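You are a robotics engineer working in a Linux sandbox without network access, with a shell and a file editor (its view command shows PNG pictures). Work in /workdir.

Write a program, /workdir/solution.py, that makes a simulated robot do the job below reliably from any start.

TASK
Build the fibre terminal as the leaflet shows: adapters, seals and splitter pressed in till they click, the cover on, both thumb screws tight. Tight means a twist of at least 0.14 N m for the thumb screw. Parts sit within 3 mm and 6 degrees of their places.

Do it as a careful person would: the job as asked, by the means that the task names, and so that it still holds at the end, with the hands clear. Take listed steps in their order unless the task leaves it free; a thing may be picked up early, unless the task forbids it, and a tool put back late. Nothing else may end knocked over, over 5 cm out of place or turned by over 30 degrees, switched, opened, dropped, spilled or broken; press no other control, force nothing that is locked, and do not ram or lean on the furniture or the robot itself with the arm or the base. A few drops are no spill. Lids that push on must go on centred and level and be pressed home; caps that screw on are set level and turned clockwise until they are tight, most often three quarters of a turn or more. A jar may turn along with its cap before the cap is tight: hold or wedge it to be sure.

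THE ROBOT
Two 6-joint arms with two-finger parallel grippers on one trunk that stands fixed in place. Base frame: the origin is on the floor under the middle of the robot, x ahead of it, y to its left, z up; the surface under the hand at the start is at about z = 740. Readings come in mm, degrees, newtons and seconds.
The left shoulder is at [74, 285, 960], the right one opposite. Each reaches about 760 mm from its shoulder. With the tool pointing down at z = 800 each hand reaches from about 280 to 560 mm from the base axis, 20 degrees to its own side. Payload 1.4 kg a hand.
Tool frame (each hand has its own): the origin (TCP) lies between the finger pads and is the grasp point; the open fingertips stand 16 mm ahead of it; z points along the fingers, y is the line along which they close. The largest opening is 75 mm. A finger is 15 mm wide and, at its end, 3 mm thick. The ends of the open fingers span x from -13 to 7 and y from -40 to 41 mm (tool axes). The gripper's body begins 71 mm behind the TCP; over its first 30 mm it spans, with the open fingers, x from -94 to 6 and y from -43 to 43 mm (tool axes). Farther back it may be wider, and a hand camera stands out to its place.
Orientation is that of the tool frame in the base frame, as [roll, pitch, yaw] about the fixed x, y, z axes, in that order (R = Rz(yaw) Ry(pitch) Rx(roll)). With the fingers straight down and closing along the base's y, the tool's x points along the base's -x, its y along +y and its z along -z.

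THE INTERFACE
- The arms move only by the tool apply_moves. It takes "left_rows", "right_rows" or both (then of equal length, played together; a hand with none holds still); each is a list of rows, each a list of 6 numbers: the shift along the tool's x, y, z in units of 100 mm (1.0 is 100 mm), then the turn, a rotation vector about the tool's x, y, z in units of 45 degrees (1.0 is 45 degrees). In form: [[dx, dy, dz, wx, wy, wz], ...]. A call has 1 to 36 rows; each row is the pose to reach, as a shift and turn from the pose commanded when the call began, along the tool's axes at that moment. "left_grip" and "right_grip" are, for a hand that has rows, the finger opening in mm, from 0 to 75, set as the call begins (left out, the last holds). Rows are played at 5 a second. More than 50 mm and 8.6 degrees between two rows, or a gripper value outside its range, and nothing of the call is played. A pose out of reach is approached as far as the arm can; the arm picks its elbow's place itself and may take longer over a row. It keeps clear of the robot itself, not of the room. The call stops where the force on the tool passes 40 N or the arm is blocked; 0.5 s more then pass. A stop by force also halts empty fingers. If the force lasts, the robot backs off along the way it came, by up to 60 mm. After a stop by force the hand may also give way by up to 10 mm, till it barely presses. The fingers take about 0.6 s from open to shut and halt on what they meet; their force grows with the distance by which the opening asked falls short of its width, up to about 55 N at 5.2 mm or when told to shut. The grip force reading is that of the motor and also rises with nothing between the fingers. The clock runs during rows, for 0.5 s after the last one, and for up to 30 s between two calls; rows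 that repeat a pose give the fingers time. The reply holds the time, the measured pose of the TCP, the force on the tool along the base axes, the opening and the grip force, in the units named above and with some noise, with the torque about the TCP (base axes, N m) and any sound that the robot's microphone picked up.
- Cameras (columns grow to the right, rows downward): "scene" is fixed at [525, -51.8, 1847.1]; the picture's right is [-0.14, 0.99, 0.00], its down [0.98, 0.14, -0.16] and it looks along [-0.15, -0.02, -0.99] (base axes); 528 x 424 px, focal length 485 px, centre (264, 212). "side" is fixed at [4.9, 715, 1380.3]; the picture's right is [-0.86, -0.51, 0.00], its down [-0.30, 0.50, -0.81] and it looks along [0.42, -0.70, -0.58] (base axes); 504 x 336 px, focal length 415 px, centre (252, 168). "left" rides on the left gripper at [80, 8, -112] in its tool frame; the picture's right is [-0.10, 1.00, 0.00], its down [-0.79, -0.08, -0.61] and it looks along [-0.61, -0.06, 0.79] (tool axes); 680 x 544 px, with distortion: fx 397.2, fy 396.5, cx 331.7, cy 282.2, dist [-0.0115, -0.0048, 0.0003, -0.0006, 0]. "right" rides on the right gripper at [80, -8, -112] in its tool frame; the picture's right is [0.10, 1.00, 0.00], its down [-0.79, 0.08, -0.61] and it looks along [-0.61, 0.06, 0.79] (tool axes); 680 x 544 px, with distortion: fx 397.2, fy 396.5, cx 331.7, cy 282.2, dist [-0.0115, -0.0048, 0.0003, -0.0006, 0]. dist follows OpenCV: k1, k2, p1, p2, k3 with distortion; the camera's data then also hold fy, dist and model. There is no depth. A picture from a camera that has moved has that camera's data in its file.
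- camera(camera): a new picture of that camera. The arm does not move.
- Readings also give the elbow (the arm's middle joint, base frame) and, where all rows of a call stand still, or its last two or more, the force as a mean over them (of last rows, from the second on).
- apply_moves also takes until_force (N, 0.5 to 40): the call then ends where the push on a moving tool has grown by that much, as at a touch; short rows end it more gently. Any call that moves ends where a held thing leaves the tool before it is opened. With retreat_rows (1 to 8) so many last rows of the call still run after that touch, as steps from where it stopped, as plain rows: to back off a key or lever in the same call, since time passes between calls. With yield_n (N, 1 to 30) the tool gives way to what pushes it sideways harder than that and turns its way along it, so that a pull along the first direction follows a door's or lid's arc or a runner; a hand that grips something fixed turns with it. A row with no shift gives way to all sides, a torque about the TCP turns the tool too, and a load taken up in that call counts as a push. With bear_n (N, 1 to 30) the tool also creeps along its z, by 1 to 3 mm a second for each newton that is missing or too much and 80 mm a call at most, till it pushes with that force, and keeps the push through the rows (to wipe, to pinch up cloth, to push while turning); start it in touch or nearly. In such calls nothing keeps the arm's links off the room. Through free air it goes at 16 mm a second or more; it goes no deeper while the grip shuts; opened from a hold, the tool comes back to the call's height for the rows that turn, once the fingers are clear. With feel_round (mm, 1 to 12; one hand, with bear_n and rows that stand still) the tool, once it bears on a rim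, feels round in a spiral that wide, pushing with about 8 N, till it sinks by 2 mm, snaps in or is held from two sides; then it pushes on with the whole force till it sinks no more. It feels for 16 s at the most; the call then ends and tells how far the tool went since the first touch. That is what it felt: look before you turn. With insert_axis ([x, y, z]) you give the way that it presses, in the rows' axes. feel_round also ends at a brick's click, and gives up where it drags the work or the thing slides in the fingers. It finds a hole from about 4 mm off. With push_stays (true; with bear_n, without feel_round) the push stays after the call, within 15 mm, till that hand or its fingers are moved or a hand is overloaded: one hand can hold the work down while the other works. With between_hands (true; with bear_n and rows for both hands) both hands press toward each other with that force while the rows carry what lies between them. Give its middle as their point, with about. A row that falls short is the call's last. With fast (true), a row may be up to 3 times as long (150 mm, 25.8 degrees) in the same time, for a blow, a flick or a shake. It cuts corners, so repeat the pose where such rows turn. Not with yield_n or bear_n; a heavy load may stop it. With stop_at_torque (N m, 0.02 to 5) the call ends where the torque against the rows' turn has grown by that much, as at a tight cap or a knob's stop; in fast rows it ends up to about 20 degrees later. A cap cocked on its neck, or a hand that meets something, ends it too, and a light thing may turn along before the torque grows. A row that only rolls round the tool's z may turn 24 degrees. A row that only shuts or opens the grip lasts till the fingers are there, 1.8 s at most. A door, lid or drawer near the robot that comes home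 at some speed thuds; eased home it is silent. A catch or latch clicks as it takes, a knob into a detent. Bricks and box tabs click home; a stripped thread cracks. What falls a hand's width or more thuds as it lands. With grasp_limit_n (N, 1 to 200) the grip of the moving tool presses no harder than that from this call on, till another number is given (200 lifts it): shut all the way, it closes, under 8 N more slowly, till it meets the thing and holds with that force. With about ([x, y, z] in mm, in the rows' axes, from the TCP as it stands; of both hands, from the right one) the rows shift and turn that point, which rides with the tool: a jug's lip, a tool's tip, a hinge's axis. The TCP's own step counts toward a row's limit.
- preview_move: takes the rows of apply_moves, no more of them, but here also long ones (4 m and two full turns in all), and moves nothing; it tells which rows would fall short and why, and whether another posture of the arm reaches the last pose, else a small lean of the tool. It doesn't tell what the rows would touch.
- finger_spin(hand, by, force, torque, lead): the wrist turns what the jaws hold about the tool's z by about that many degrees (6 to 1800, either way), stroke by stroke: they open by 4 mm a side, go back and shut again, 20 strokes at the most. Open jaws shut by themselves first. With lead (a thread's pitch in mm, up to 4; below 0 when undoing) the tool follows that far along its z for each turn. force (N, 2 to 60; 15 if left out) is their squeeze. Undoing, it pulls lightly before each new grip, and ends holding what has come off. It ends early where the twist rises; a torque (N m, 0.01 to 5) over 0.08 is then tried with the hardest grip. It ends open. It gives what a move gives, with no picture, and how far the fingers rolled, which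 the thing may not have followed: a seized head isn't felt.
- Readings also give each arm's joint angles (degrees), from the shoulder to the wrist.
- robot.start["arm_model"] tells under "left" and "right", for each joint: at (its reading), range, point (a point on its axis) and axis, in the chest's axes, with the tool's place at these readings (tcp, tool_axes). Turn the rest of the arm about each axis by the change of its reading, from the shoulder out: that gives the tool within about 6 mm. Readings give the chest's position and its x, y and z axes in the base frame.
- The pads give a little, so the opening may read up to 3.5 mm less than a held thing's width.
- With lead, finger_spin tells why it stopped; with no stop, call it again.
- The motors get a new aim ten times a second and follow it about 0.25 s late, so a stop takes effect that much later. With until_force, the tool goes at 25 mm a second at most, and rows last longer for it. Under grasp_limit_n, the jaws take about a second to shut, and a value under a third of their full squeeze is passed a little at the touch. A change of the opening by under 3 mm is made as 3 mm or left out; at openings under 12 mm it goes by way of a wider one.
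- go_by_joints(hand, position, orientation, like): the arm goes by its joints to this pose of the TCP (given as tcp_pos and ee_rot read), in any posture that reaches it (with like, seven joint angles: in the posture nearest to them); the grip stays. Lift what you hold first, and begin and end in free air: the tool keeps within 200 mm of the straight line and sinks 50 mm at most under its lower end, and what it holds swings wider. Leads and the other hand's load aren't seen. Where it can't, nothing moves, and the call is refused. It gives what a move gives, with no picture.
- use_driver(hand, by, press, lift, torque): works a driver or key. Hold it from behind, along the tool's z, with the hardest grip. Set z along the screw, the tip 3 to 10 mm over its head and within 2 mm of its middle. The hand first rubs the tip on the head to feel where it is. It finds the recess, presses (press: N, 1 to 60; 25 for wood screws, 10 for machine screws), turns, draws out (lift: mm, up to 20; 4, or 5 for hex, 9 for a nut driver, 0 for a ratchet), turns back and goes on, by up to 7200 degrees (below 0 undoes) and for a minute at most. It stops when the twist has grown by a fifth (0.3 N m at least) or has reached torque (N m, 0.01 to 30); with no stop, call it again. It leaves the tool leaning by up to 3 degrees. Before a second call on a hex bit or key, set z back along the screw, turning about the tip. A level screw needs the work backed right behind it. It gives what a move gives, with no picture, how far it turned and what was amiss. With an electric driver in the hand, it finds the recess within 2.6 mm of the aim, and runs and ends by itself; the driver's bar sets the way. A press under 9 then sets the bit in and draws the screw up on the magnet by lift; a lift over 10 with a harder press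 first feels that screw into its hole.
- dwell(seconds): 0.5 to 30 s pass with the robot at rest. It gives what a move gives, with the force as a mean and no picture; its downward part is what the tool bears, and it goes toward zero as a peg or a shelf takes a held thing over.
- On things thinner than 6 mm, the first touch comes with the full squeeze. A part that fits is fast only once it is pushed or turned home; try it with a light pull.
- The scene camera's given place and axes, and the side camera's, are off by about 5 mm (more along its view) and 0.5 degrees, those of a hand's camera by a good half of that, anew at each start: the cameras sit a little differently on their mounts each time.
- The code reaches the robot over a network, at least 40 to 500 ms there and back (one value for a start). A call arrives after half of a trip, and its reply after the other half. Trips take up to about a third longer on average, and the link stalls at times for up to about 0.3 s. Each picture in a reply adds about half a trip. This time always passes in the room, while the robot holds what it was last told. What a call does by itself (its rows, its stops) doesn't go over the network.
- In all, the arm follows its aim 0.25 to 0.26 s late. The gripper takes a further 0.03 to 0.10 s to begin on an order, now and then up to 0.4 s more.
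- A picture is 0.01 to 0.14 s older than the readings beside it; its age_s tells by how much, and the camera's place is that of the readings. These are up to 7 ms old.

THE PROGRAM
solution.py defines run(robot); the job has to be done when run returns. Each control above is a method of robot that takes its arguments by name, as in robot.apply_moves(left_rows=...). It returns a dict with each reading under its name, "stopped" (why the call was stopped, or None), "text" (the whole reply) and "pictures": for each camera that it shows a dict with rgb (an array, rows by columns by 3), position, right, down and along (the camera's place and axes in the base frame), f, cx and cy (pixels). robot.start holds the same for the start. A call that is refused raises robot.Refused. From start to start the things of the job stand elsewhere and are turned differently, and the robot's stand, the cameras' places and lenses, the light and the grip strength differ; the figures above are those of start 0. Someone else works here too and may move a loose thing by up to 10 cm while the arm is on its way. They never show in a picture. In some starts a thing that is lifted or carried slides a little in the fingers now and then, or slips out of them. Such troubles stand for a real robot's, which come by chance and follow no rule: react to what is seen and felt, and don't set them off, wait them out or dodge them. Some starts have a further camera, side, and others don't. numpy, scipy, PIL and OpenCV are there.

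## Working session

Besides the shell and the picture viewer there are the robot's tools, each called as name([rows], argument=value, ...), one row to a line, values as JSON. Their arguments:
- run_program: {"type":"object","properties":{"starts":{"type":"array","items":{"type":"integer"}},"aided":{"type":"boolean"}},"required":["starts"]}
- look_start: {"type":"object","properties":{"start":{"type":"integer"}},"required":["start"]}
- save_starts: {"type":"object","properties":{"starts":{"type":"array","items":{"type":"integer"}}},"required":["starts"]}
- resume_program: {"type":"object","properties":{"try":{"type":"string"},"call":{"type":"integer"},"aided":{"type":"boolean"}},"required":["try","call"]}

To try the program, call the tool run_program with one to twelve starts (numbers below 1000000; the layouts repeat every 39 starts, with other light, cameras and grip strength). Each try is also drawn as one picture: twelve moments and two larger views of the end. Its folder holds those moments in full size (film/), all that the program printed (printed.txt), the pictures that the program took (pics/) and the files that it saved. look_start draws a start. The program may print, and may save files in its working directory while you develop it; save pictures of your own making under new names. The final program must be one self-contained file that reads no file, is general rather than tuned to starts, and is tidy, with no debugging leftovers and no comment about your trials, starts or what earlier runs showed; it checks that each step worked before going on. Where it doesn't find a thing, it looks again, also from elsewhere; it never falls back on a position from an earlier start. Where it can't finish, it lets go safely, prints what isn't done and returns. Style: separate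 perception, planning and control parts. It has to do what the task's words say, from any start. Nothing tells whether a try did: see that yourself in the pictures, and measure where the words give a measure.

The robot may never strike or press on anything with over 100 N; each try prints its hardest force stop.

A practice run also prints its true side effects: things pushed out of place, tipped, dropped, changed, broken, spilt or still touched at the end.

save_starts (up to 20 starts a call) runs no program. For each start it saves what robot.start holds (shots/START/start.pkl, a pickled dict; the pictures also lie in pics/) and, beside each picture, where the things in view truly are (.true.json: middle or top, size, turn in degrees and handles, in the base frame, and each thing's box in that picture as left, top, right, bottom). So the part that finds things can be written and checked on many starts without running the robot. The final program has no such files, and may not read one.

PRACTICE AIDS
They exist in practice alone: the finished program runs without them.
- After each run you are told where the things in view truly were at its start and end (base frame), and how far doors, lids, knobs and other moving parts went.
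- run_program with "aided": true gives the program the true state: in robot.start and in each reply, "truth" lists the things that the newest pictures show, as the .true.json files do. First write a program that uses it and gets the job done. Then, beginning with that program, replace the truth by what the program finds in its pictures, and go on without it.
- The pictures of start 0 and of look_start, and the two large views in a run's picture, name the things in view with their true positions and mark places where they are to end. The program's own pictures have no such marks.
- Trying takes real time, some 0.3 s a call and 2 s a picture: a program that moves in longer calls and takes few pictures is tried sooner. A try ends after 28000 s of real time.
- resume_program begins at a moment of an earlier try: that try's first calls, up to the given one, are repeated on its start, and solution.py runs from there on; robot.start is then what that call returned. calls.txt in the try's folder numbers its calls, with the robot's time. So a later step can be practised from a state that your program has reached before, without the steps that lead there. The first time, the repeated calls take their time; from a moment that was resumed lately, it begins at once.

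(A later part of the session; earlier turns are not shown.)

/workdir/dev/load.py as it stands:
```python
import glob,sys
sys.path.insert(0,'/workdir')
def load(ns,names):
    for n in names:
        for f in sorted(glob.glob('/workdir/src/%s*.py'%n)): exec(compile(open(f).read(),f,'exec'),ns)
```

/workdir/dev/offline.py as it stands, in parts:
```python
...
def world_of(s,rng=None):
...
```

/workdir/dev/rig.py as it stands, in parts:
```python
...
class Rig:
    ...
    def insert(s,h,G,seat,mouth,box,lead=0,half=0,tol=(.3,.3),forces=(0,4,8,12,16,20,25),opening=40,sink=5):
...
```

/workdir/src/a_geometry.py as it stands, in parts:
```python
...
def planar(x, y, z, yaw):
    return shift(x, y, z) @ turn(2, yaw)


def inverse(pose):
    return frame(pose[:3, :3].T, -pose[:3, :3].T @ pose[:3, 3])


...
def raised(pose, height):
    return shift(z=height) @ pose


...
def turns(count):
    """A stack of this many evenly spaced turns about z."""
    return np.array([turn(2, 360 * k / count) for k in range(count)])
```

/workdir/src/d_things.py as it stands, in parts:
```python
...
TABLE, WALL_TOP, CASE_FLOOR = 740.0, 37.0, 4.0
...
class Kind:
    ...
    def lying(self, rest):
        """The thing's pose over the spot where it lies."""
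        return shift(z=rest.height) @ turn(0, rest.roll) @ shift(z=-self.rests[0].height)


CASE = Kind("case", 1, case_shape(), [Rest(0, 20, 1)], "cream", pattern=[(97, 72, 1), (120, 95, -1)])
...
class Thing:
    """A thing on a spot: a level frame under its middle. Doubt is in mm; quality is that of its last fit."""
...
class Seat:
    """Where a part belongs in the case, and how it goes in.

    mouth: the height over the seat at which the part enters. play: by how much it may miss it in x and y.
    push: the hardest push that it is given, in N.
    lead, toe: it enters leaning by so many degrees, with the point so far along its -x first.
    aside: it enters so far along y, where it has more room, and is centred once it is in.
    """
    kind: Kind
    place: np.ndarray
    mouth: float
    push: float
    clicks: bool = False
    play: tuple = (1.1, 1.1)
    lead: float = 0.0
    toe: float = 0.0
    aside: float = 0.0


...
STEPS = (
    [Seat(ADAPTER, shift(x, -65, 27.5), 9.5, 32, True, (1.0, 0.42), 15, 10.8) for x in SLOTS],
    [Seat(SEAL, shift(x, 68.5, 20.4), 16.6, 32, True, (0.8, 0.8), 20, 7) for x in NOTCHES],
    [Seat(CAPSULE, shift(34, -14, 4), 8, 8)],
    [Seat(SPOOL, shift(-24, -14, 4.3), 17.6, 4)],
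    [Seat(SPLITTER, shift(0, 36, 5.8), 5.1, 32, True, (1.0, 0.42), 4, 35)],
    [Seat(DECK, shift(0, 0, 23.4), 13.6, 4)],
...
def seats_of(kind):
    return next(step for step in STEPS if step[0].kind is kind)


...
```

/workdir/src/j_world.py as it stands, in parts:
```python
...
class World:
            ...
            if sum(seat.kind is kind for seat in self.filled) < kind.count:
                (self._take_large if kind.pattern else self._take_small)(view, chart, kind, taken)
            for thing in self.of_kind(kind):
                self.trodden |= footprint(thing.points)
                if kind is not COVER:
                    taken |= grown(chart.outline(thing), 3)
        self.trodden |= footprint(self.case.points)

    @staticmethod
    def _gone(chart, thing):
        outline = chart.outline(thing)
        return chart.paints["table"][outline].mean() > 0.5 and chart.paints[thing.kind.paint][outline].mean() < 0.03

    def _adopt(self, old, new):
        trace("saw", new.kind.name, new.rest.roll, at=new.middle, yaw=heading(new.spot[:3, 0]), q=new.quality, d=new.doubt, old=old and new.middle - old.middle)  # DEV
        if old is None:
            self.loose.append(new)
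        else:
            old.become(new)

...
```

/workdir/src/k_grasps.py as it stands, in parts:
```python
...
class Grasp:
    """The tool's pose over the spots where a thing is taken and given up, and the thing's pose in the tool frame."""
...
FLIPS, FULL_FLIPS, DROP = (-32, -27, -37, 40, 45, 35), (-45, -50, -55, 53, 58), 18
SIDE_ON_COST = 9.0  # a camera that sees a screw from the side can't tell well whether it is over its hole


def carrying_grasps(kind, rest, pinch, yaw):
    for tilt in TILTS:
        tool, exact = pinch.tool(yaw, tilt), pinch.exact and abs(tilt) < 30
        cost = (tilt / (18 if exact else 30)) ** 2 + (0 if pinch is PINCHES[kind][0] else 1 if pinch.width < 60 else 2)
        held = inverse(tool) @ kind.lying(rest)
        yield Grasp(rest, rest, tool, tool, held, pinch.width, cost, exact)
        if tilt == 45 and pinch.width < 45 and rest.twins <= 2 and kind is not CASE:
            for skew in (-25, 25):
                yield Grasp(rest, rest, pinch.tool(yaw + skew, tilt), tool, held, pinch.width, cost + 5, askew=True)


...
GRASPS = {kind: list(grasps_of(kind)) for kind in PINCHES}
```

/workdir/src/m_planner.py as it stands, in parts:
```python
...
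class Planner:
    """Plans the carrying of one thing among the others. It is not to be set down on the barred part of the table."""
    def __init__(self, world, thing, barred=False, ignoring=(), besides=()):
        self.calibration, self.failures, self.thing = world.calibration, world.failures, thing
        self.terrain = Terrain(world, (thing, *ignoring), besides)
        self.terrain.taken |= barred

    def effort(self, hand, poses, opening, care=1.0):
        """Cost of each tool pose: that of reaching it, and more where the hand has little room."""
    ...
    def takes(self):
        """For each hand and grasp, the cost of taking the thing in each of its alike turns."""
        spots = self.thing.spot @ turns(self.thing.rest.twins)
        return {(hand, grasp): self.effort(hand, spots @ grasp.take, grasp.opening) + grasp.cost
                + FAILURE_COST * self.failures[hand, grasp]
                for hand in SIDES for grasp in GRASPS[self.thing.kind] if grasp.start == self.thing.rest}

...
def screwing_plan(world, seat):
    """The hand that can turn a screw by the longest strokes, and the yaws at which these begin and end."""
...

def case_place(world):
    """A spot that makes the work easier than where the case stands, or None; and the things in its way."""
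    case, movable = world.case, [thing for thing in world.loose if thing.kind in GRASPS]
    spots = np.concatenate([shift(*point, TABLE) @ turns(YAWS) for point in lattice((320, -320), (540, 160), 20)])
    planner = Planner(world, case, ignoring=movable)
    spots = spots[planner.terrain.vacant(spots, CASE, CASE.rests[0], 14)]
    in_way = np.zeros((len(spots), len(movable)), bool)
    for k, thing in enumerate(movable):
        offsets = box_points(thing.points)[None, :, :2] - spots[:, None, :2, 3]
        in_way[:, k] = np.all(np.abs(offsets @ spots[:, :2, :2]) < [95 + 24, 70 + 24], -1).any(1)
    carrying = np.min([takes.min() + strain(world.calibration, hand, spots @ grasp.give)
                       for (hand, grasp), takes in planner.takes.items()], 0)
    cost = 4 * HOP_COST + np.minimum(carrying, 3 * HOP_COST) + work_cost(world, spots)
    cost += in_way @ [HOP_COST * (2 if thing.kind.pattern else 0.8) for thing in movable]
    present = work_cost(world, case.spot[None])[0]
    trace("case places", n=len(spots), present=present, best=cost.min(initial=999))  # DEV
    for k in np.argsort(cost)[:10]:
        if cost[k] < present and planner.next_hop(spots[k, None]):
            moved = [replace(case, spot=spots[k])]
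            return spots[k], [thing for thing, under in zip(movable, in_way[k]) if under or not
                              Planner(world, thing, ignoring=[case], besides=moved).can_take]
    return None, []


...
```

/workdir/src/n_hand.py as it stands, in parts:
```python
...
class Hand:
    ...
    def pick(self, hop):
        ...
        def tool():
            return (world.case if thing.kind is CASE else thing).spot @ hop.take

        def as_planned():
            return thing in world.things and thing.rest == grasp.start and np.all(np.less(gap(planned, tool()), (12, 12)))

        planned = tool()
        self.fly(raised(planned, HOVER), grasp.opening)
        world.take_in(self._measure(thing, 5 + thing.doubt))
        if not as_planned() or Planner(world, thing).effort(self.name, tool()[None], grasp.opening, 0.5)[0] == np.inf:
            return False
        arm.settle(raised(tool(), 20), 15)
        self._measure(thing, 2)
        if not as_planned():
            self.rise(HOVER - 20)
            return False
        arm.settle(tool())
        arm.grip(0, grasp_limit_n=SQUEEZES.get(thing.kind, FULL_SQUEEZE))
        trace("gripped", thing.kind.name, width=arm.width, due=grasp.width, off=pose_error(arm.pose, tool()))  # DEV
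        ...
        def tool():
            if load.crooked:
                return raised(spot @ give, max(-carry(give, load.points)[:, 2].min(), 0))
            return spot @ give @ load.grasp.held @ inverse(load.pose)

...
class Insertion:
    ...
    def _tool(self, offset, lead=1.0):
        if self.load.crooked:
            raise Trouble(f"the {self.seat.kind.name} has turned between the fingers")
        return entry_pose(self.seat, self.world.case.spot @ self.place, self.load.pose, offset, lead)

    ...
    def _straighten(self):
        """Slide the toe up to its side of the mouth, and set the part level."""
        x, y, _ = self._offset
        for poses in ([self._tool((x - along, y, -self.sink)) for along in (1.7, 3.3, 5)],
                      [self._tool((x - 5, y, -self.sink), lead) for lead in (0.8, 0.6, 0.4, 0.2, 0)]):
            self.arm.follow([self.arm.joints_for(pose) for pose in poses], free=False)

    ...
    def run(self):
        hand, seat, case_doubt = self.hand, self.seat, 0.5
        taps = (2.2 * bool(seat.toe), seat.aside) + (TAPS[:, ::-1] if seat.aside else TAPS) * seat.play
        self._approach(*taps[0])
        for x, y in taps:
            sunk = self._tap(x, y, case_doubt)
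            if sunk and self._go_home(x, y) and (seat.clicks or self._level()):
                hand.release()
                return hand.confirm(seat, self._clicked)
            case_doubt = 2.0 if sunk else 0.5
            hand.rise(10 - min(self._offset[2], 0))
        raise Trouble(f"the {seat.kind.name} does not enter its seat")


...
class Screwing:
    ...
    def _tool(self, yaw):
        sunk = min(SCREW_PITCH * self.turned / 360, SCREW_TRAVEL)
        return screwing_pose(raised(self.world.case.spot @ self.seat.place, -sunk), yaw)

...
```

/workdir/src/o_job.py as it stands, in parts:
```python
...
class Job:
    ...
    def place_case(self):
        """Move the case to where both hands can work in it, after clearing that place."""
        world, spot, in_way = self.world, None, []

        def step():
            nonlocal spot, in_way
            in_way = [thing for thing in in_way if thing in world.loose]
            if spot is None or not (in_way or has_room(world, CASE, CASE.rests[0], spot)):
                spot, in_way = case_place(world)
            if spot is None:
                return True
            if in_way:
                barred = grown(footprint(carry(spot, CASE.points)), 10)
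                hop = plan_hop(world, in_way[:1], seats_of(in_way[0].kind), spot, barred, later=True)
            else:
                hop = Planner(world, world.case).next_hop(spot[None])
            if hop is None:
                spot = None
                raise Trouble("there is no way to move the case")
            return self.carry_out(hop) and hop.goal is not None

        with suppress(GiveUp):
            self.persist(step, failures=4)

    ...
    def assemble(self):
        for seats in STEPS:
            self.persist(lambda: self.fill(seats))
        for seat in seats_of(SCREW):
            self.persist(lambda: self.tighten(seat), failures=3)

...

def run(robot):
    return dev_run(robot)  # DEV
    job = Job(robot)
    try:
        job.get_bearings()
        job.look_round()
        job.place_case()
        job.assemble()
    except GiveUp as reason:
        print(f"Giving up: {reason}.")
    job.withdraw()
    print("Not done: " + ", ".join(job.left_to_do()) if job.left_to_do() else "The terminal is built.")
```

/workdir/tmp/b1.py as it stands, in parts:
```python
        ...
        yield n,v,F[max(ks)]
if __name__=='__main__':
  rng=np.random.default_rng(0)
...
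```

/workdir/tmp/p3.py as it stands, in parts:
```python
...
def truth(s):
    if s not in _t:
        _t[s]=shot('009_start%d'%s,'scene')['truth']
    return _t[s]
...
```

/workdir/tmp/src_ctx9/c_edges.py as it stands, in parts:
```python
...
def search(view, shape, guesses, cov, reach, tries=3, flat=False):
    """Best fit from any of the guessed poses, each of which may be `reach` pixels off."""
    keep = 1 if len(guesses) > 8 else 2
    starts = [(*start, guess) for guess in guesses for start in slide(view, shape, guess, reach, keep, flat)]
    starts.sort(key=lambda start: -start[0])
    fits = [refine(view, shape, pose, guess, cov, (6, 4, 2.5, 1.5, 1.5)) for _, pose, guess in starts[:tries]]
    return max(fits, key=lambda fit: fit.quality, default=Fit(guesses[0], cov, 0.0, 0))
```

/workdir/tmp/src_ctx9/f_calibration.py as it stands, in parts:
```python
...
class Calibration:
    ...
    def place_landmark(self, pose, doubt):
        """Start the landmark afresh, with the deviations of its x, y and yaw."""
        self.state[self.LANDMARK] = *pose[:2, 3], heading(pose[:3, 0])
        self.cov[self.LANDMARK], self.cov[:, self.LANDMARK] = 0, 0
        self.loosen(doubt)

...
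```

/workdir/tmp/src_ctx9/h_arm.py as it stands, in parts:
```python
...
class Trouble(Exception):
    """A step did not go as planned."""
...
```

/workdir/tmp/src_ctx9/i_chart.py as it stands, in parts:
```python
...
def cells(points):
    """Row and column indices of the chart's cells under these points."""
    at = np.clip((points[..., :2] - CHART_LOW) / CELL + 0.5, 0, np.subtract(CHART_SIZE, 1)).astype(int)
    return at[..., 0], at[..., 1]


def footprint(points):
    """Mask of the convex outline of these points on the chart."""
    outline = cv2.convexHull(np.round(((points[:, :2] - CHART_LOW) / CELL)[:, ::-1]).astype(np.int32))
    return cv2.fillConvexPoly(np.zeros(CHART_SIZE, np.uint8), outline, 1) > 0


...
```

```bash
cd /workdir && rm -rf tmp/src_ctx10 && cp -r src tmp/src_ctx10 && python - <<'E'
import re
def sub(f,a,b):
    s=open('src/'+f).read();assert s.count(a)==1,(f,a,s.count(a));open('src/'+f,'w').write(s.replace(a,b))
# seats: inset
sub('d_things.py','''    lead, toe: it enters leaning by so many degrees, with the point so far along its -x first.
''','''    lead, toe, inset: it enters leaning by so many degrees, with the point so far along its -x first,
    and that point so far inside the mouth's end.
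''')
sub('d_things.py','''    toe: float = 0.0
''','''    toe: float = 0.0
    inset: float = 0.0
''')
sub('d_things.py','(1.0, 0.42), 15, 10.8)','(1.0, 0.42), 15, 10.8, 2.4)')
sub('d_things.py','(0.8, 0.8), 20, 7)','(1.4, 0.9), 20, 7, 3.7)')
sub('d_things.py','(1.0, 0.42), 4, 35)','(1.0, 0.42), 4, 35, 2.2)')
sub('n_hand.py','taps = (2.2 * bool(seat.toe), seat.aside)','taps = (seat.inset, seat.aside)')
sub('n_hand.py','''        x, y, _ = self._offset
        for poses in ([self._tool((x - along, y, -self.sink)) for along in (1.7, 3.3, 5)],
                      [self._tool((x - 5, y, -self.sink), lead) for lead in (0.8, 0.6, 0.4, 0.2, 0)]):
''','''        (x, y, _), slide = self._offset, self.seat.inset / 2 + 3.8
        for poses in ([self._tool((x - share * slide, y, -self.sink)) for share in (0.33, 0.67, 1)],
                      [self._tool((x - slide, y, -self.sink), lead) for lead in (0.8, 0.6, 0.4, 0.2, 0)]):
''')
# grazing cost
sub('k_grasps.py','''SIDE_ON_COST = 9.0  # a camera that sees a screw from the side can't tell well whether it is over its hole
''','''# A camera that sees a part from the side can't tell well whether it is over its seat.
GRAZING_COST, SIDE_ON_COST = 3.0, 9.0
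''')
sub('k_grasps.py','''        held = inverse(tool) @ kind.lying(rest)
        yield Grasp(rest, rest, tool, tool, held''','''        cost += GRAZING_COST * (exact and tilt + seats_of(kind)[0].lead > 40)
        held = inverse(tool) @ kind.lying(rest)
        yield Grasp(rest, rest, tool, tool, held''')
# planning spot not under the table
sub('m_planner.py','''        self.terrain.taken |= barred
''','''        self.terrain.taken |= barred
        self.spot = raised(thing.spot, max(TABLE - thing.spot[2, 3], 0))
''')
sub('m_planner.py','spots = self.thing.spot @ turns(self.thing.rest.twins)','spots = self.spot @ turns(self.thing.rest.twins)')
sub('n_hand.py','''        if not as_planned() or Planner(world, thing).effort(self.name, tool()[None], grasp.opening, 0.5)[0] == np.inf:
''','''        planner = Planner(world, thing)
        if not as_planned() or planner.effort(self.name, planner.spot[None] @ hop.take, grasp.opening, 0.5)[0] == np.inf:
''')
# case place with fixed things
sub('m_planner.py','''def case_place(world):
    """A spot that makes the work easier than where the case stands, or None; and the things in its way."""
    case, movable = world.case, [thing for thing in world.loose if thing.kind in GRASPS]
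''','''def case_place(world, fixed=()):
    """A spot that makes the work easier than where the case stands, or None; and the things in its way."""
    case, movable = world.case, [thing for thing in world.loose if thing.kind in GRASPS and thing not in fixed]
''')
sub('o_job.py','world, spot, in_way = self.world, None, []','world, spot, in_way, fixed = self.world, None, [], []')
sub('o_job.py','case_place(world)','case_place(world, fixed)')
sub('o_job.py','''                spot = None
                raise Trouble("there is no way to move the case")
''','''                fixed.extend(in_way[:1] or world.loose)
                spot = None
                return False
''')
# phantom on the holder
sub('j_world.py','''    @staticmethod
    def _gone(chart, thing):
        outline = chart.outline(thing)
''','''    def _gone(self, chart, thing):
        """Whether bare table shows in its place, or it was only a piece of a larger thing of the same paint."""
        if any(other.kind.pattern and other.kind.paint == thing.kind.paint and other is not thing
               and footprint(other.points)[cells(thing.middle)] for other in self.loose):
            return True
        outline = chart.outline(thing)
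''')
E
cat src/i_chart.py | sed -n 1,135p; cat tmp/sum2.sh; ls dev
```

```text
# =============================================================================
# Perception: finding things by their paint, on a chart of the table
# =============================================================================

CELL, CHART_LOW, CHART_SIZE = 2.0, np.array([160.0, -560.0]), (351, 561)
GRID = CHART_LOW + CELL * np.stack(np.indices(CHART_SIZE), -1)


def cells(points):
    """Row and column indices of the chart's cells under these points."""
    at = np.clip((points[..., :2] - CHART_LOW) / CELL + 0.5, 0, np.subtract(CHART_SIZE, 1)).astype(int)
    return at[..., 0], at[..., 1]


def footprint(points):
    """Mask of the convex outline of these points on the chart."""
    outline = cv2.convexHull(np.round(((points[:, :2] - CHART_LOW) / CELL)[:, ::-1]).astype(np.int32))
    return cv2.fillConvexPoly(np.zeros(CHART_SIZE, np.uint8), outline, 1) > 0


def disc(radius):
    return cv2.getStructuringElement(cv2.MORPH_ELLIPSE, (2 * round(radius / CELL) + 1,) * 2)


def grown(mask, margin):
    """The mask made wider by a margin in mm, or narrower by a negative one."""
    return (cv2.dilate if margin > 0 else cv2.erode)(mask.astype(np.uint8), disc(abs(margin))) > 0


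def largest(mask):
    count, labels, stats, _ = cv2.connectedComponentsWithStats(mask.astype(np.uint8), connectivity=4)
    return labels == 1 + stats[1:, cv2.CC_STAT_AREA].argmax() if count > 1 else mask


class Chart:
    """A picture laid flat on the table and sorted by paint, with the table's own colour as the yardstick."""

    HEIGHT = TABLE + 8

    def __init__(self, view):
        self.eye = view.pose[:3, 3]
        local = carry(inverse(view.pose), np.dstack([GRID, np.full(CHART_SIZE, self.HEIGHT)]))
        pixels, self.distance = view.project(local), np.linalg.norm(local, axis=2)
        self.shown = view.shows(pixels) & (np.minimum(local[..., 2], self.eye[2] - self.HEIGHT) > 0.45 * self.distance)
        red, green, blue = np.log(view.colours(pixels) + 4).transpose(2, 0, 1)
        red, blue = red - green, blue - green
        plain = (self.shown & (np.abs(red + 0.03) < 0.1) & (np.abs(blue - 0.03) < 0.08) & (np.abs(green - 5) < 0.5)
                 & (np.abs(GRID[..., 0] - 500) < 170) & (np.abs(GRID[..., 1]) < 480))
        if plain.sum() < 300:
            plain, self.shown = ~plain, np.zeros(CHART_SIZE, bool)
        red, blue, light = (channel - np.median(channel[plain]) for channel in (red, blue, green))
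        hue, strength = np.degrees(np.arctan2(red, -blue)), np.hypot(red, blue)
        neutral = np.hypot(cv2.blur(red, (3, 3)), cv2.blur(blue, (3, 3))) < 0.045
        levels = np.clip(128 + 200 * light * (self.shown & neutral), 0, 255).astype(np.uint8)
        glare = light - (cv2.medianBlur(levels, 91) - 128.0) / 200

        def vivid(low, high, least):
            return (hue > low) & (hue < high) & (strength > least) & (light > -1.7)

        paints = {"table": neutral & (np.abs(glare) < 0.35), "white": (glare > 0.09) & (strength < 0.13),
                  "black": (light < -0.75) & (strength < 0.3), "cream": vivid(0, 50, 0.1) & (strength < 0.45),
                  "green": vivid(-100, -40, 0.35), "blue": vivid(-170, -115, 0.35),
                  "yellow": vivid(-15, 10, 0.6) & (light > -0.3), "brass": vivid(8, 30, 0.42),
                  "orange": vivid(30, 80, 0.35)}
        paints["pale"] = paints["cream"] | paints["white"]
        self.paints = {name: paint & self.shown for name, paint in paints.items()}

    def outline(self, thing):
        """The cells that a thing covers in this picture."""
        rays = thing.points - self.eye
        return footprint(self.eye + rays * (self.HEIGHT - self.eye[2]) / np.minimum(rays[:, 2:], -20))

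    def blobs(self, kind, taken):
        """Middles of the patches of a small kind's paint that show whole and are about its size."""
        paint = grown(grown(self.paints[kind.paint] & ~taken, 3), -3)
        count, labels, stats, middles = cv2.connectedComponentsWithStats(paint.astype(np.uint8))
        cut = labels[grown(~self.shown, 3)]
        return [CHART_LOW + CELL * middles[k, ::-1] for k in range(1, count)
                if kind.area[0] < stats[k, cv2.CC_STAT_AREA] * CELL ** 2 < kind.area[1] and k not in cut]

    def matches(self, kind, taken, count=3):
        """The spots where the paint looks most like a large kind's pattern."""
        paint, known = self.paints[kind.paint] & ~taken, self.shown & ~taken
        if paint.sum() * CELL ** 2 < 1500:
            return []
        signs = cv2.blur((2 * paint - 1.0) * known, (2, 2))[::2, ::2].astype(np.float32)
        offsets, yaws, scores = 2 * CELL * (np.stack(np.indices((77, 77)), -1) - 38), np.arange(0, 180, 6), []
        for yaw in yaws:
            local = np.abs(offsets @ turn(2, yaw)[:2, :2])
            kernel, inner = 0, False
            for *size, sign in kind.pattern:
                within = np.all(local <= size, -1)
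                band, inner = within & ~np.asarray(inner), within
                kernel = kernel + band / band.sum() * sign / sum(other[2] == sign for other in kind.pattern) / 2
            scores.append(cv2.filter2D(signs, -1, kernel, borderType=cv2.BORDER_CONSTANT))
        best, which = np.max(scores, 0), np.argmax(scores, 0)
        tops = np.argwhere((best >= cv2.dilate(best, np.ones((15, 15), np.uint8))) & (best > 0.3))
        tops = sorted(map(tuple, tops), key=lambda at: -best[at])[:count]
        return [planar(*GRID[::2, ::2][at], TABLE, yaws[which[at]]) for at in tops]


def locate(view, guesses, reach, slant=0.6):
    """The best fit among guessed things, each of which may be `reach` mm off, and the fit itself."""
    found, camera = [], inverse(view.pose)
    for _, group in itertools.groupby(guesses, key=lambda guess: guess.rest):
        group = list(group)
        thing, poses = group[0], [camera @ guess.pose for guess in group]
        distance = np.linalg.norm(carry(camera, thing.middle))
        cov = spread((reach, reach, 2 * slant, slant, slant, 10 if thing.rest.twins <= 2 else 0.1),
                     inverse(thing.pose) @ raised(thing.spot, thing.rest.height))
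        fits = [search(view, thing.kind.shape, poses, cov, reach * view.focal[0] / distance + 2, tries=4)]
        if thing.rest.twins == 1:
            spot = thing.at(view.pose @ fits[0].pose).spot
            reverse = camera @ spot @ turn(2, 180) @ thing.kind.lying(thing.rest)
            fits.append(search(view, thing.kind.shape, [reverse], cov, 4 * view.focal[0] / distance + 2, tries=1))
        found += [(replace(thing.at(view.pose @ fit.pose), doubt=distance / 80, quality=fit.quality), fit)
                  for fit in fits]
    return max(found, key=lambda pair: (pair[1].quality - 0.5) * pair[1].count if pair[1].quality > 0.5 else pair[1].quality - 1)


def any_way(kind, spot):
    """A small thing on a spot in each way that it can lie."""
    return [Thing(kind, rest, spot @ turn(2, yaw)) for rest in kind.rests if rest.stable
            for yaw in range(0, 360 // rest.twins, 15)]


def spot_large(view, chart, kind, taken=False, slant=0.6, level=0.0):
    """The best fit of a large thing anywhere in the picture, standing this high over the table, or None."""
    rest, found = kind.rests[0], []
    for spot in chart.matches(kind, np.asarray(taken)):
        spot[:3, 3] += (chart.eye - spot[:3, 3]) * level / (chart.eye[2] - TABLE)
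        guesses = [Thing(kind, rest, spot @ turn(2, side + yaw))
                   for side in range(0, 360 // rest.twins, 180) for yaw in (-4, 0, 4)]
        found.append(locate(view, guesses, 10 + rest.height, slant))
    return max(found, key=lambda pair: pair[1].quality, default=None)
export OMP_NUM_THREADS=1 OPENBLAS_NUM_THREADS=1
(python tmp/t2.py $1 > tmp/o0.txt 2>&1 & python tmp/t2.py $2 > tmp/o1.txt 2>&1; wait); cat tmp/o0.txt tmp/o1.txt | python -c "
import sys,re
for l in sys.stdin:
    p=l.strip().split('|');print(p[0].strip()[:170],'|',' '.join(x for x in p[1:] if re.search('FAIL|LOOP|none',x) or any(float(c)>8.5 for c in re.findall(r'\(([\d.]+)\)',x))))"
__pycache__
base.py
ck.py
load.py
models.py
offline.py
pfit.py
replay.py
rig.py
viz.py
```

```bash
cd /workdir && cat tmp/t2.py && cat build.py && python build.py dev && timeout 560 bash tmp/sum2.sh "7 5 1 11 13 15 16" "17 20 21 22 23 24 2"
```

```text
import sys; sys.path.insert(0,'/workdir/dev')
from offline import *
import offline
def desc(h): return '%s%s%d%s%s(%.1f)'%(h.hand[0].upper(),'x' if h.grasp.exact else '',round(np.degrees(np.arcsin(h.grasp.take[2,0]))*-1),'f' if h.grasp.start!=h.grasp.end else '','s' if h.grasp.askew else '',h.cost)
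def do(w,h):
    t=h.thing
    if t.kind is CASE: w.calibration.place_landmark(h.spot,(1,1,1))
    else: t.rest,t.spot=h.grasp.end,h.spot
ims=[]
for s in map(int,sys.argv[1:]):
    t0=time.time();w=world_of(s,np.random.default_rng(s));out=[];im0=draw(w);n=0
    for spot,way in [c for c in [case_place(w)] if c[0] is not None]:
        barred=grown(footprint(carry(spot,CASE.points)),10)
        for t in way:
            h=plan_hop(w,[t],seats_of(t.kind),spot,barred,True)
            if h is None: out.append('NOCLEAR '+t.kind.name);continue
            out.append('clr '+t.kind.name+desc(h));do(w,h);n+=1
        for k in range(4):
            h=Planner(w,w.case).next_hop(spot[None])
            if h is None: out.append('NOCASE');break
            out.append('case'+desc(h)+str(h.spot[:2,3]));do(w,h);n+=1
            if h.goal is not None: break
        break
    im1=draw(w);t1=time.time()
    for step in STEPS:
        kind=step[0].kind;out.append('|'+kind.name[:4])
        for k in range(12):
            seats=[x for x in step if x not in w.filled]
            if not seats: break
            hs=list(filter(None,[plan_hop(w,w.of_kind(kind),seats,w.case.spot)]))
            if not hs: out.append('FAIL' if w.of_kind(kind) else 'none');break
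            h=min(hs,key=lambda h:h.cost);out.append(desc(h));n+=1
            if h.goal is None: do(w,h)
            else: w.loose.remove(h.thing);w.filled.append(seats[h.goal])
        else: out.append('LOOP')
    print(s,'n',n,'t %.0f %.0f'%(t1-t0,time.time()-t1),' '.join(out),flush=True)
    cv2.putText(im0,str(s),(3,24),0,0.9,(0,0,255));ims+=[im0,im1]
cv2.imwrite('tmp/a%s.png'%sys.argv[1],montage(ims,6,0.55))
"""python build.py dev [RESUME_DIR CALL] [stop=phase] | final"""
import glob,sys,re
mode=sys.argv[1];files=sorted(glob.glob('/workdir/src/*.py'))
if mode=='final': files=[f for f in files if 'z_dev' not in f]
parts=[open(f).read().rstrip('\n') for f in files]
text='\n\n\n'.join(parts)+'\n'
if mode=='final': text=''.join(l for l in text.splitlines(True) if not l.rstrip().endswith('# DEV'))
else:
    text='import os\nos.environ["OMP_NUM_THREADS"]=os.environ["OPENBLAS_NUM_THREADS"]="1"\n'+text
    a=[x for x in sys.argv[2:] if '=' not in x]
    if a: text=text.replace('RESUME = None','RESUME = (%r, %d)'%(a[0],int(a[1])))
    for x in sys.argv[2:]:
        if x.startswith('stop='): text=text.replace('STOP_AFTER = None','STOP_AFTER = %r'%x[5:])
compile(text,'solution.py','exec');open('/workdir/solution.py','w').write(text);print(mode,len(text.splitlines()),'lines')
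dev 2806 lines
7 n 17 t 7 16 caseL24(0.6)[460. -80.] | 
5 n 24 t 9 12 clr adapterRx0(3.0) clr sealR0(7.6) clr splitterRx0(3.1) clr screwR12(3.8) clr screwR24(4.2) caseL12(1.1)[ 460. -120.] | spoo R52(10.3) Rx0(1.2)  deck Lx0(9.1) R45(5.8) Rx0(0.0)  cove FAIL 
1 n 15 t 8 22 caseL12(0.2)[460. -40.] | seal R40f(4.8) Lx12(1.7) FAIL 
11 n 21 t 10 8 clr capsuleLx0(3.1) clr adapterRx0(3.1) clr sealL40f(3.4) clr screwR0(3.1) caseL12(0.2)[420. -60.] | 
13 n 18 t 8 13 caseR24(0.6)[ 460. -100.] | spli R45(8.7) Rx0(1.2) 
15 n 25 t 6 21 clr adapterRx0(3.1) clr adapterRx0(3.1) clr adapterR24(4.9) clr sealR0(7.3) caseR35(1.4)[ 480. -240.] | seal R35f(4.4) Rx0(0.0) R35(11.2) R40f(3.0) Rx0(0.0)  cove L35(8.9) Rx-24(2.6) 
16 n 20 t 11 22 clr capsuleLx0(3.1) clr adapterRx0(3.1) caseR24(1.2)[ 380. -120.] | 
17 n 19 t 7 18 caseL12(0.2)[440. -20.] | seal R24(8.5) R40f(3.8) Lx12(0.5) L35(11.6) R40f(5.4) Rx12(2.4) 
20 n 19 t 10 15 clr screwR0(3.1) clr screwR0(3.1) caseR12(1.2)[ 340. -100.] | 
21 n 23 t 10 24 clr screwR0(3.1) caseR12(0.2)[ 460. -160.] | 
22 n 19 t 11 11 clr adapterLx0(3.1) clr screwR0(3.0) caseL12(0.6)[440. -20.] | seal L40f(3.7) Lx12(0.5) R0(9.4) R40f(5.4) Rx12(2.4) 
23 n 25 t 6 27 clr spoolRx0(3.0) clr adapterRx0(3.1) caseR24(1.8)[ 400. -260.] | 
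24 n 23 t 8 20 clr spoolRx0(3.1) clr sealR40f(3.6) clr splitterR52(11.3) caseR24(0.6)[ 500. -220.] | seal Rx0(0.5) R0(10.7) R40f(6.1) Rx-24(3.0) 
2 n 20 t 6 17 clr spoolRx0(3.3) caseR45(2.9)[ 400. -320.] | 
```

```bash
cd /workdir && cat tmp/o0.txt | sed -n 2,3p | cut -c1-700; sed -n 1,60p dev/offline.py
```

```text
5 n 24 t 9 12 clr adapterRx0(3.0) clr sealR0(7.6) clr splitterRx0(3.1) clr screwR12(3.8) clr screwR24(4.2) caseL12(1.1)[ 460. -120.] |adap Rx0(0.0) Rx0(0.0) Rx0(0.0) R35(4.8) Rx0(0.0) |seal L45f(3.9) Rx0(0.7) R40f(6.1) Rx12(1.8) |caps Rx0(0.0) |spoo R52(10.3) Rx0(1.2) |spli Rx0(1.2) |deck Lx0(9.1) R45(5.8) Rx0(0.0) |cove FAIL |scre Lx40f(0.0) Rx35f(0.1)
1 n 15 t 8 22 caseL12(0.2)[460. -40.] |adap Rx0(0.0) Rx0(0.0) Rx0(0.0) Rx24(1.8) |seal R40f(4.8) Lx12(1.7) FAIL |caps Rx0(0.0) |spoo Rx0(1.2) |spli Rx24(3.1) |deck Lx24(1.8) |cove Lx24(1.9) |scre Lx45f(0.7) R24(5.4) Rx40f(0.0)
import sys,time; sys.path.insert(0,'/workdir/dev')
from load import load
def trace(*a,**k):
    if VERB: print(*a,*['%s=%s'%(n,np.round(v,2) if not isinstance(v,(str,type(None))) else v) for n,v in k.items()])
VERB=False
load(globals(),['a_','b_','c_','d_','e_','f_','g_','i_','j_','k_','l_','m_'])
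from tools_common import *
np.set_printoptions(linewidth=200,suppress=True,precision=2)
KIND={'flanged adapter':ADAPTER,'cable seal':SEAL,'thumb screw':SCREW,'splitter cassette':SPLITTER,'desiccant capsule':CAPSULE,'slack spool':SPOOL,'splice deck':DECK,'terminal cover':COVER,'screw holder':HOLDER,'terminal case':CASE}
def world_of(s,rng=None):
    w=World(Calibration());ts=[t for t in truth(s) if t['name'] in KIND]
    v=View(start(s)['pictures']['scene'])
    for t in ts:
        k=KIND[t['name']];x,y,z=t['centre']
        if k is CASE: w.calibration.place_landmark(planar(x,y,TABLE,t['yaw']),(1,1,1));continue
        rest=k.rests[1] if t['tilt'] else k.rests[0]
        w.loose.append(Thing(k,rest,planar(x,y,TABLE+(3.5 if z==754 else 0),t['yaw']+(180*rng.integers(2) if rng and k is SEAL else 0))))
        if k is SCREW: w.loose[-1].spot=w.loose[-1].spot@shift(0,-1)
        w.trodden|=footprint(w.loose[-1].points)
    w.trodden|=footprint(w.case.points)
    w.chart_table([v])
    # what the arms hide at the start is seen later
    P=Chart(v).paints;w.table|=largest(grown(grown(P['table']|grown(P['black'],40)&(GRID[...,0]>400),-4),4));w.table|=(GRID[...,0]<600)&(GRID[...,0]>400)&(GRID[...,1]>-480)
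    return w
def draw(w,terr=None,S=1):
    terr=terr or Terrain(w);h=terr.height-TABLE
    im=np.full((*CHART_SIZE,3),120,np.uint8);im[w.table]=(200,200,200);im[terr.ground]=(220,255,220)
    m=h>0;im[m]=np.stack([255-np.clip(h*4,0,255),np.zeros_like(h),np.clip(h*4,0,255)],-1)[m]
    return np.ascontiguousarray(im[::-1,::-1])
```

```bash
cd /workdir && OMP_NUM_THREADS=1 python tmp/t2.py 1 5 > /dev/null; python -c "
import cv2;im=cv2.imread('/workdir/tmp/a1.png');print(im.shape);im=im[:,:im.shape[1]*4//6];h,w=im.shape[:2];import numpy as np
im=np.vstack([im[:,:w//2],im[:,w//2:]]);cv2.imwrite('/workdir/tmp/a.png',cv2.resize(im,None,fx=2,fy=2,interpolation=0))"; python - <<'E'
import sys; sys.path.insert(0,'/workdir/dev')
from offline import *
for s in (1,5):
    for t in truth(s):
        if t['name'] in ('cable seal','terminal cover','terminal case'): print(s,t['name'],t['centre'],t['yaw'],t['tilt'])
E
```

```text
(193, 1854, 3)
1 terminal case [454.0, -74.0, 758.0] -88.0 0
1 terminal cover [549.0, 207.0, 757.0] -102.0 0
1 cable seal [387.0, -203.0, 746.0] -16.0 90
1 cable seal [344.0, -156.0, 746.0] 16.0 90
5 terminal case [602.0, 91.0, 758.0] -4.0 0
5 terminal cover [633.0, 295.0, 757.0] -36.0 0
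5 cable seal [491.0, -178.0, 746.0] -123.0 90
5 cable seal [383.0, 98.0, 746.0] 8.0 90
```

View /workdir/tmp/a.png

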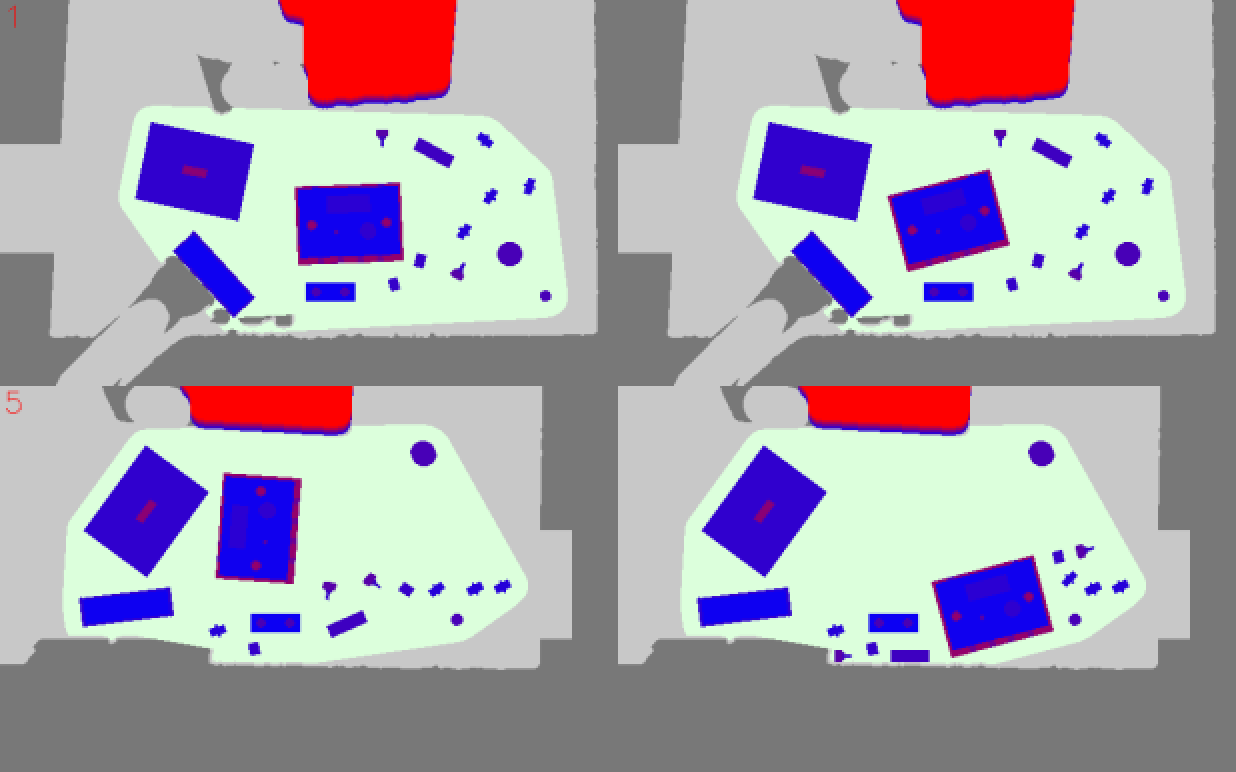

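```bash
cd /workdir && cat > tmp/t3.py <<'E'
"""t3.py [seed=k] starts : the job's planning on true layouts, with its fallbacks; failing worlds are pickled"""
import sys; sys.path.insert(0,'/workdir/dev')
from offline import *
import offline, copy
load(vars(offline),['h_']);Trouble=offline.Trouble
src=open('/workdir/src/o_job.py').read();offline.checkpoint=lambda j:None
exec(src[:src.index('def run(')],vars(offline))
def desc(h): return '%s%s%d%s%s(%.1f)'%(h.hand[0].upper(),'x' if h.grasp.exact else '',round(np.degrees(np.arcsin(h.grasp.take[2,0]))*-1),'f' if h.grasp.start!=h.grasp.end else '','s' if h.grasp.askew else '',h.cost)
class R: Refused=KeyError
class Sim(offline.Job):
    def __init__(s,w,rng): s.world,s.rng,s.out,s.robot,s.n=w,rng,[],R,0;w.case_lost=False
    def recover(s): s.out.append('!')
    def inspect(s,p): pass
    def survey(s,k=()): return False
    def tighten(s,seat): screwing_plan(s.world,seat);return True
    def carry_out(s,h,seats=None):
        w,t=s.world,h.thing;s.n+=1
        s.out.append(t.kind.name[:3]+':'+desc(h)+(str(h.spot[:2,3].round()) if t.kind.pattern and not(seats and h.goal is not None) else ''))
        spot=h.spot@planar(*s.rng.normal(0,1.5,2),0,s.rng.normal(0,1))
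        if t.kind is CASE: w.calibration.place_landmark(spot,(1,1,1))
        elif seats and h.goal is not None: w.loose.remove(t);w.filled.append(seats[h.goal])
        else: t.rest,t.spot=h.grasp.end,spot
        return True
def make(s,seed):
    rng=np.random.default_rng([s,seed]);w=world_of(s,rng)
    for t in w.loose: t.spot=t.spot@planar(*rng.normal(0,1.5,2),0,rng.normal(0,1.5))
    return Sim(w,rng)
if __name__=='__main__':
    seed=0
    for a in sys.argv[1:]:
        if '=' in a: seed=int(a[5:]);continue
        s=int(a);t0=time.time();j=make(s,seed);res='ok'
        try: j.place_case();j.assemble()
        except offline.GiveUp as e: res='FAIL '+str(e)
        print(s,seed,res,'n',j.n,'t %.0f'%(time.time()-t0),' '.join(j.out),flush=True)
E
cat > tmp/sum3.sh <<'E'
export OMP_NUM_THREADS=1 OPENBLAS_NUM_THREADS=1
python tmp/t3.py $1 > tmp/o0.txt 2>&1 & python tmp/t3.py $2 > tmp/o1.txt 2>&1; wait
cat tmp/o0.txt tmp/o1.txt | python -c "
import sys,re
for l in sys.stdin:
    if 'FAIL' in l or '!' in l or ' ok ' not in l: print(l.strip()[:600])
    else: print(' '.join(l.split()[:7]),' '.join(x for x in re.findall(r'\w+:\S+?\([\d.]+\)',l) if float(re.search(r'\(([\d.]+)',x).group(1))>10))"
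E
timeout 570 bash tmp/sum3.sh "1 seed=1 1 seed=2 1" "5 seed=1 5 seed=2 5"
```

```text
(no output)
```

```bash
cd /workdir; cat tmp/o0.txt tmp/o1.txt | cut -c1-900; ps aux | grep t3.py | head
```

```text
1 0 ok n 55 t 68 sea:R40f(3.1) sea:Rx0(3.0) sea:Rx0(3.0) sea:Rx0(3.0) sea:Rx0(3.0) sea:Rx0(3.0) sea:Rx0(3.0) sea:Rx0(3.0) sea:Rx0(3.0) sea:Rx0(3.0) sea:Rx0(3.0) sea:Rx0(3.0) sea:Rx0(3.0) sea:Rx0(3.0) sea:Rx0(3.0) sea:Rx0(3.0) sea:Rx0(3.0) sea:Rx0(3.0) sea:Rx0(3.0) sea:Rx0(3.0) sea:Rx0(3.0) sea:Rx0(3.0) sea:Rx0(3.0) sea:Rx0(3.0) sea:Rx0(3.0) sea:Rx0(3.0) sea:Rx0(3.0) sea:Rx0(3.0) sea:Rx0(3.0) sea:Rx0(3.0) sea:Rx0(3.0) sea:Rx0(3.0) sea:Rx0(3.0) sea:Rx0(3.0) sea:Rx0(3.0) sea:Rx0(3.0) sea:Rx0(3.0) sea:Rx0(3.0) sea:Rx0(3.0) sea:Rx0(3.0) ada:Rx0(0.0) ada:Rx0(0.0) ada:Rx0(0.0) ada:Rx24(1.8) sea:Rx12(0.5) sea:L40f(8.9) sea:Rx24(5.7) cap:Rx0(0.0) spo:Rx0(1.2) spl:Rx24(3.0) dec:Rx24(1.9) cov:Lx24(2.4) scr:Lx45f(0.7) scr:R24(5.2) scr:Rx40f(0.0)
1 1 ok n 55 t 70 sea:R0(7.1) sea:R40f(3.0) sea:Rx0(3.0) sea:Rx0(3.0) sea:Rx0(3.0) sea:Rx0(3.0) sea:Rx0(3.0) sea:Rx0(3.0) sea:Rx0(3.0) sea:Rx0(3.0) sea:Rx0(3.0) sea:Rx0(3.0) sea:Rx0(3.0) sea:Rx0(3.0) sea:Rx0(3.0) sea:Rx0(3.0) sea:Rx0(3.0) sea:Rx0(3.0) sea:Rx0(3.0) sea:Rx0(3.0) sea:Rx0(3.0) sea:Rx0(3.0) sea:Rx0(3.0) sea:Rx0(3.0) sea:Rx0(3.0) sea:Rx0(3.0) sea:Rx0(3.0) sea:Rx0(3.0) sea:Rx0(3.0) sea:Rx0(3.0) sea:Rx0(3.0) sea:Rx0(3.0) sea:Rx0(3.0) sea:Rx0(3.0) sea:Rx0(3.0) sea:Rx0(3.0) sea:Rx0(3.0) sea:Rx0(3.0) sea:Rx0(3.0) sea:Rx0(3.0) ada:Rx0(0.0) ada:Rx0(0.0) ada:Rx0(0.0) ada:Rx24(1.8) sea:Rx12(0.5) sea:R40f(10.0) sea:Rx24(5.7) cap:Rx0(0.0) spo:Rx0(1.2) spl:Rx24(3.0) dec:Rx24(1.9) cov:Lx24(2.5) scr:Lx45f(1.0) scr:R24(5.5) scr:Rx40f(0.0)
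1 2 ok n 18 t 24 cas:L12(0.2)[440. -20.] ada:Rx0(0.0) ada:Rx0(0.0) ada:Rx0(0.0) ada:Rx24(1.8) sea:R40f(3.5) sea:Rx12(0.5) sea:R0(8.3) sea:R40f(4.3) sea:Lx12(1.2) cap:Rx0(0.0) spo:Rx12(0.4) spl:Rx24(3.0) dec:Lx12(0.5) cov:Lx12(0.7) scr:Lx45f(0.5) scr:R24(5.0) scr:Rx40f(0.0)
5 0 FAIL there is no way to bring the cover to its seat n 215 t 347 ada:Rx0(3.0) ada:Rx0(3.0) ada:Rx0(3.0) ada:Rx0(3.0) ada:Rx0(3.0) ada:Rx0(3.0) ada:Rx0(3.0) ada:Rx0(3.0) ada:Rx0(3.0) ada:Rx0(3.0) ada:Rx0(3.0) ada:Rx0(3.0) ada:Rx0(3.0) ada:Rx0(3.0) ada:Rx0(3.0) ada:Rx0(3.0) ada:Rx0(3.0) ada:Rx0(3.0) ada:Rx0(3.0) ada:Rx0(3.0) ada:Rx0(3.0) ada:Rx0(3.0) ada:Rx0(3.0) ada:Rx0(3.0) ada:Rx0(3.0) ada:Rx0(3.0) ada:Rx0(3.0) ada:Rx0(3.0) ada:Rx0(3.0) ada:Rx0(3.0) ada:Rx0(3.0) ada:Rx0(3.0) ada:Rx0(3.0) ada:Rx0(3.0) ada:Rx0(3.0) ada:Rx0(3.0) ada:Rx0(3.0) ada:Rx0(3.0) ada:Rx0(3.0) ada:Rx0(3.0) ada:Lx24(1.9) sea:R0(7.6) sea:R40f(3.5) sea:Rx0(3.4) sea:Rx0(3.4) sea:Rx0(3.3) sea:Rx0(3.3) sea:Rx0(3.4) sea:Rx0(3.4) sea:Rx0(3.3) sea:Rx0(3.4) sea:Rx0(3.3) sea:Rx0(3.4) sea:Rx0(3.4) sea:Rx0(3.3) sea:Rx0(3.4) sea:Rx0(3.3) sea:Rx0(3.4) sea:Rx0(3.4) sea:Rx0(3.3) sea:Rx0(3.4) sea:Rx0(3.4) sea:Rx0(3.4) sea:Rx0(3.4)
agent    10796  0.0  0.0   4320  2616 ?        S    21:49   0:00 grep t3.py
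```

```bash
cd /workdir && python - <<'E'
s=open('tmp/t3.py').read()
s=s.replace("else: t.rest,t.spot=h.grasp.end,spot","else: w.loose.remove(t);w.loose.append(Thing(t.kind,h.grasp.end,spot))")
open('tmp/t3.py','w').write(s)
E
timeout 570 bash tmp/sum3.sh "1 seed=1 1 seed=2 1" "5 seed=1 5 seed=2 5"; cat tmp/o1.txt | cut -c1-800
```

```text
1 0 ok n 18 t 22 
1 1 ok n 19 t 24 
1 2 ok n 18 t 20 
5 0 FAIL there is no way to bring the cover to its seat n 22 t 31 ada:Rx0(3.0) sea:R0(7.6) spl:Rx0(3.1) scr:R12(3.6) scr:R12(3.4) cas:L12(1.1)[ 460. -120.] ada:Rx0(0.0) ada:Rx12(0.4) ada:Rx0(0.0) ada:R35(4.9) ada:Rx0(0.0) sea:L40f(4.2) sea:Rx0(1.1) sea:R35f(6.1) sea:Rx12(1.8) cap:Rx0(0.0) spo:R52(8.9) spo:Rx0(1.2) spl:Rx0(1.2) dec:Lx0(11.4)[440. 180.] dec:R35(8.0)[ 620. -200.] dec:Rx24(2.7) ! ! ! ! ! ! ! !
5 1 ok n 23 t 19 
5 2 FAIL there is no way to bring the cover to its seat n 22 t 28 ada:Rx0(3.0) sea:R0(7.6) spl:Rx0(3.1) scr:R12(3.6) scr:R24(4.1) cas:L12(1.1)[ 460. -120.] ada:Rx0(0.0) ada:Rx0(0.0) ada:Rx12(0.4) ada:R35(4.8) ada:Rx0(0.0) sea:R35f(4.7) sea:Rx0(0.3) sea:R35f(7.6) sea:Rx12(1.8) cap:Rx0(0.0) spo:R52(7.7) spo:Rx0(0.0) spl:Rx0(1.2) dec:Lx0(9.0)[470. 200.] dec:R45(5.7)[ 500. -270.] dec:Rx0(0.0) ! ! ! ! ! ! ! !
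5 0 FAIL there is no way to bring the cover to its seat n 22 t 31 ada:Rx0(3.0) sea:R0(7.6) spl:Rx0(3.1) scr:R12(3.6) scr:R12(3.4) cas:L12(1.1)[ 460. -120.] ada:Rx0(0.0) ada:Rx12(0.4) ada:Rx0(0.0) ada:R35(4.9) ada:Rx0(0.0) sea:L40f(4.2) sea:Rx0(1.1) sea:R35f(6.1) sea:Rx12(1.8) cap:Rx0(0.0) spo:R52(8.9) spo:Rx0(1.2) spl:Rx0(1.2) dec:Lx0(11.4)[440. 180.] dec:R35(8.0)[ 620. -200.] dec:Rx24(2.7) ! ! ! ! ! ! ! !
5 1 ok n 23 t 19 sea:R40f(4.0) spl:Rx0(3.2) scr:R12(3.5) scr:R24(4.1) cas:L0(0.9)[ 460. -100.] ada:Rx0(0.0) ada:Rx0(0.0) ada:Rx0(1.2) ada:R35(4.8) ada:Rx0(0.0) sea:Rx0(1.0) sea:L40f(6.1) sea:Rx-24(3.1) cap:Rx0(0.0) spo:R52(9.2) spo:Rx0(1.2) spl:Rx0(1.2) dec:Lx24(2.6) cov:L35(8.0)[580. 300.] cov:Lx24(3.5) scr:Lx40f(0.0) scr:L0(3.0) scr:Rx40f(0.0)
5 2 FAIL there is no way to bring the cover to its seat n 22 t 28 ada:Rx0(3.0) sea:R0(7.6) spl:Rx0(3.1) scr:R12(3.6) scr:R24(4.1) cas:L12(1.1)[ 460. -120.] ada:Rx0(0.0) ada:Rx0(0.0) ada:Rx12(0.4) ada:R35(4.8) ada:Rx0(0.0) sea:R35f(4.7) sea:Rx0(0.3) sea:R35f(7.6) sea:Rx12(1.8) cap:Rx0(0.0) spo:R52(7.7) spo:Rx0(0.0) spl:Rx0(1.2) dec:Lx0(9.0)[470. 200.] dec:R45(5.7)[ 500. -270.] dec:Rx0(0.0) ! ! ! ! ! ! ! !
```

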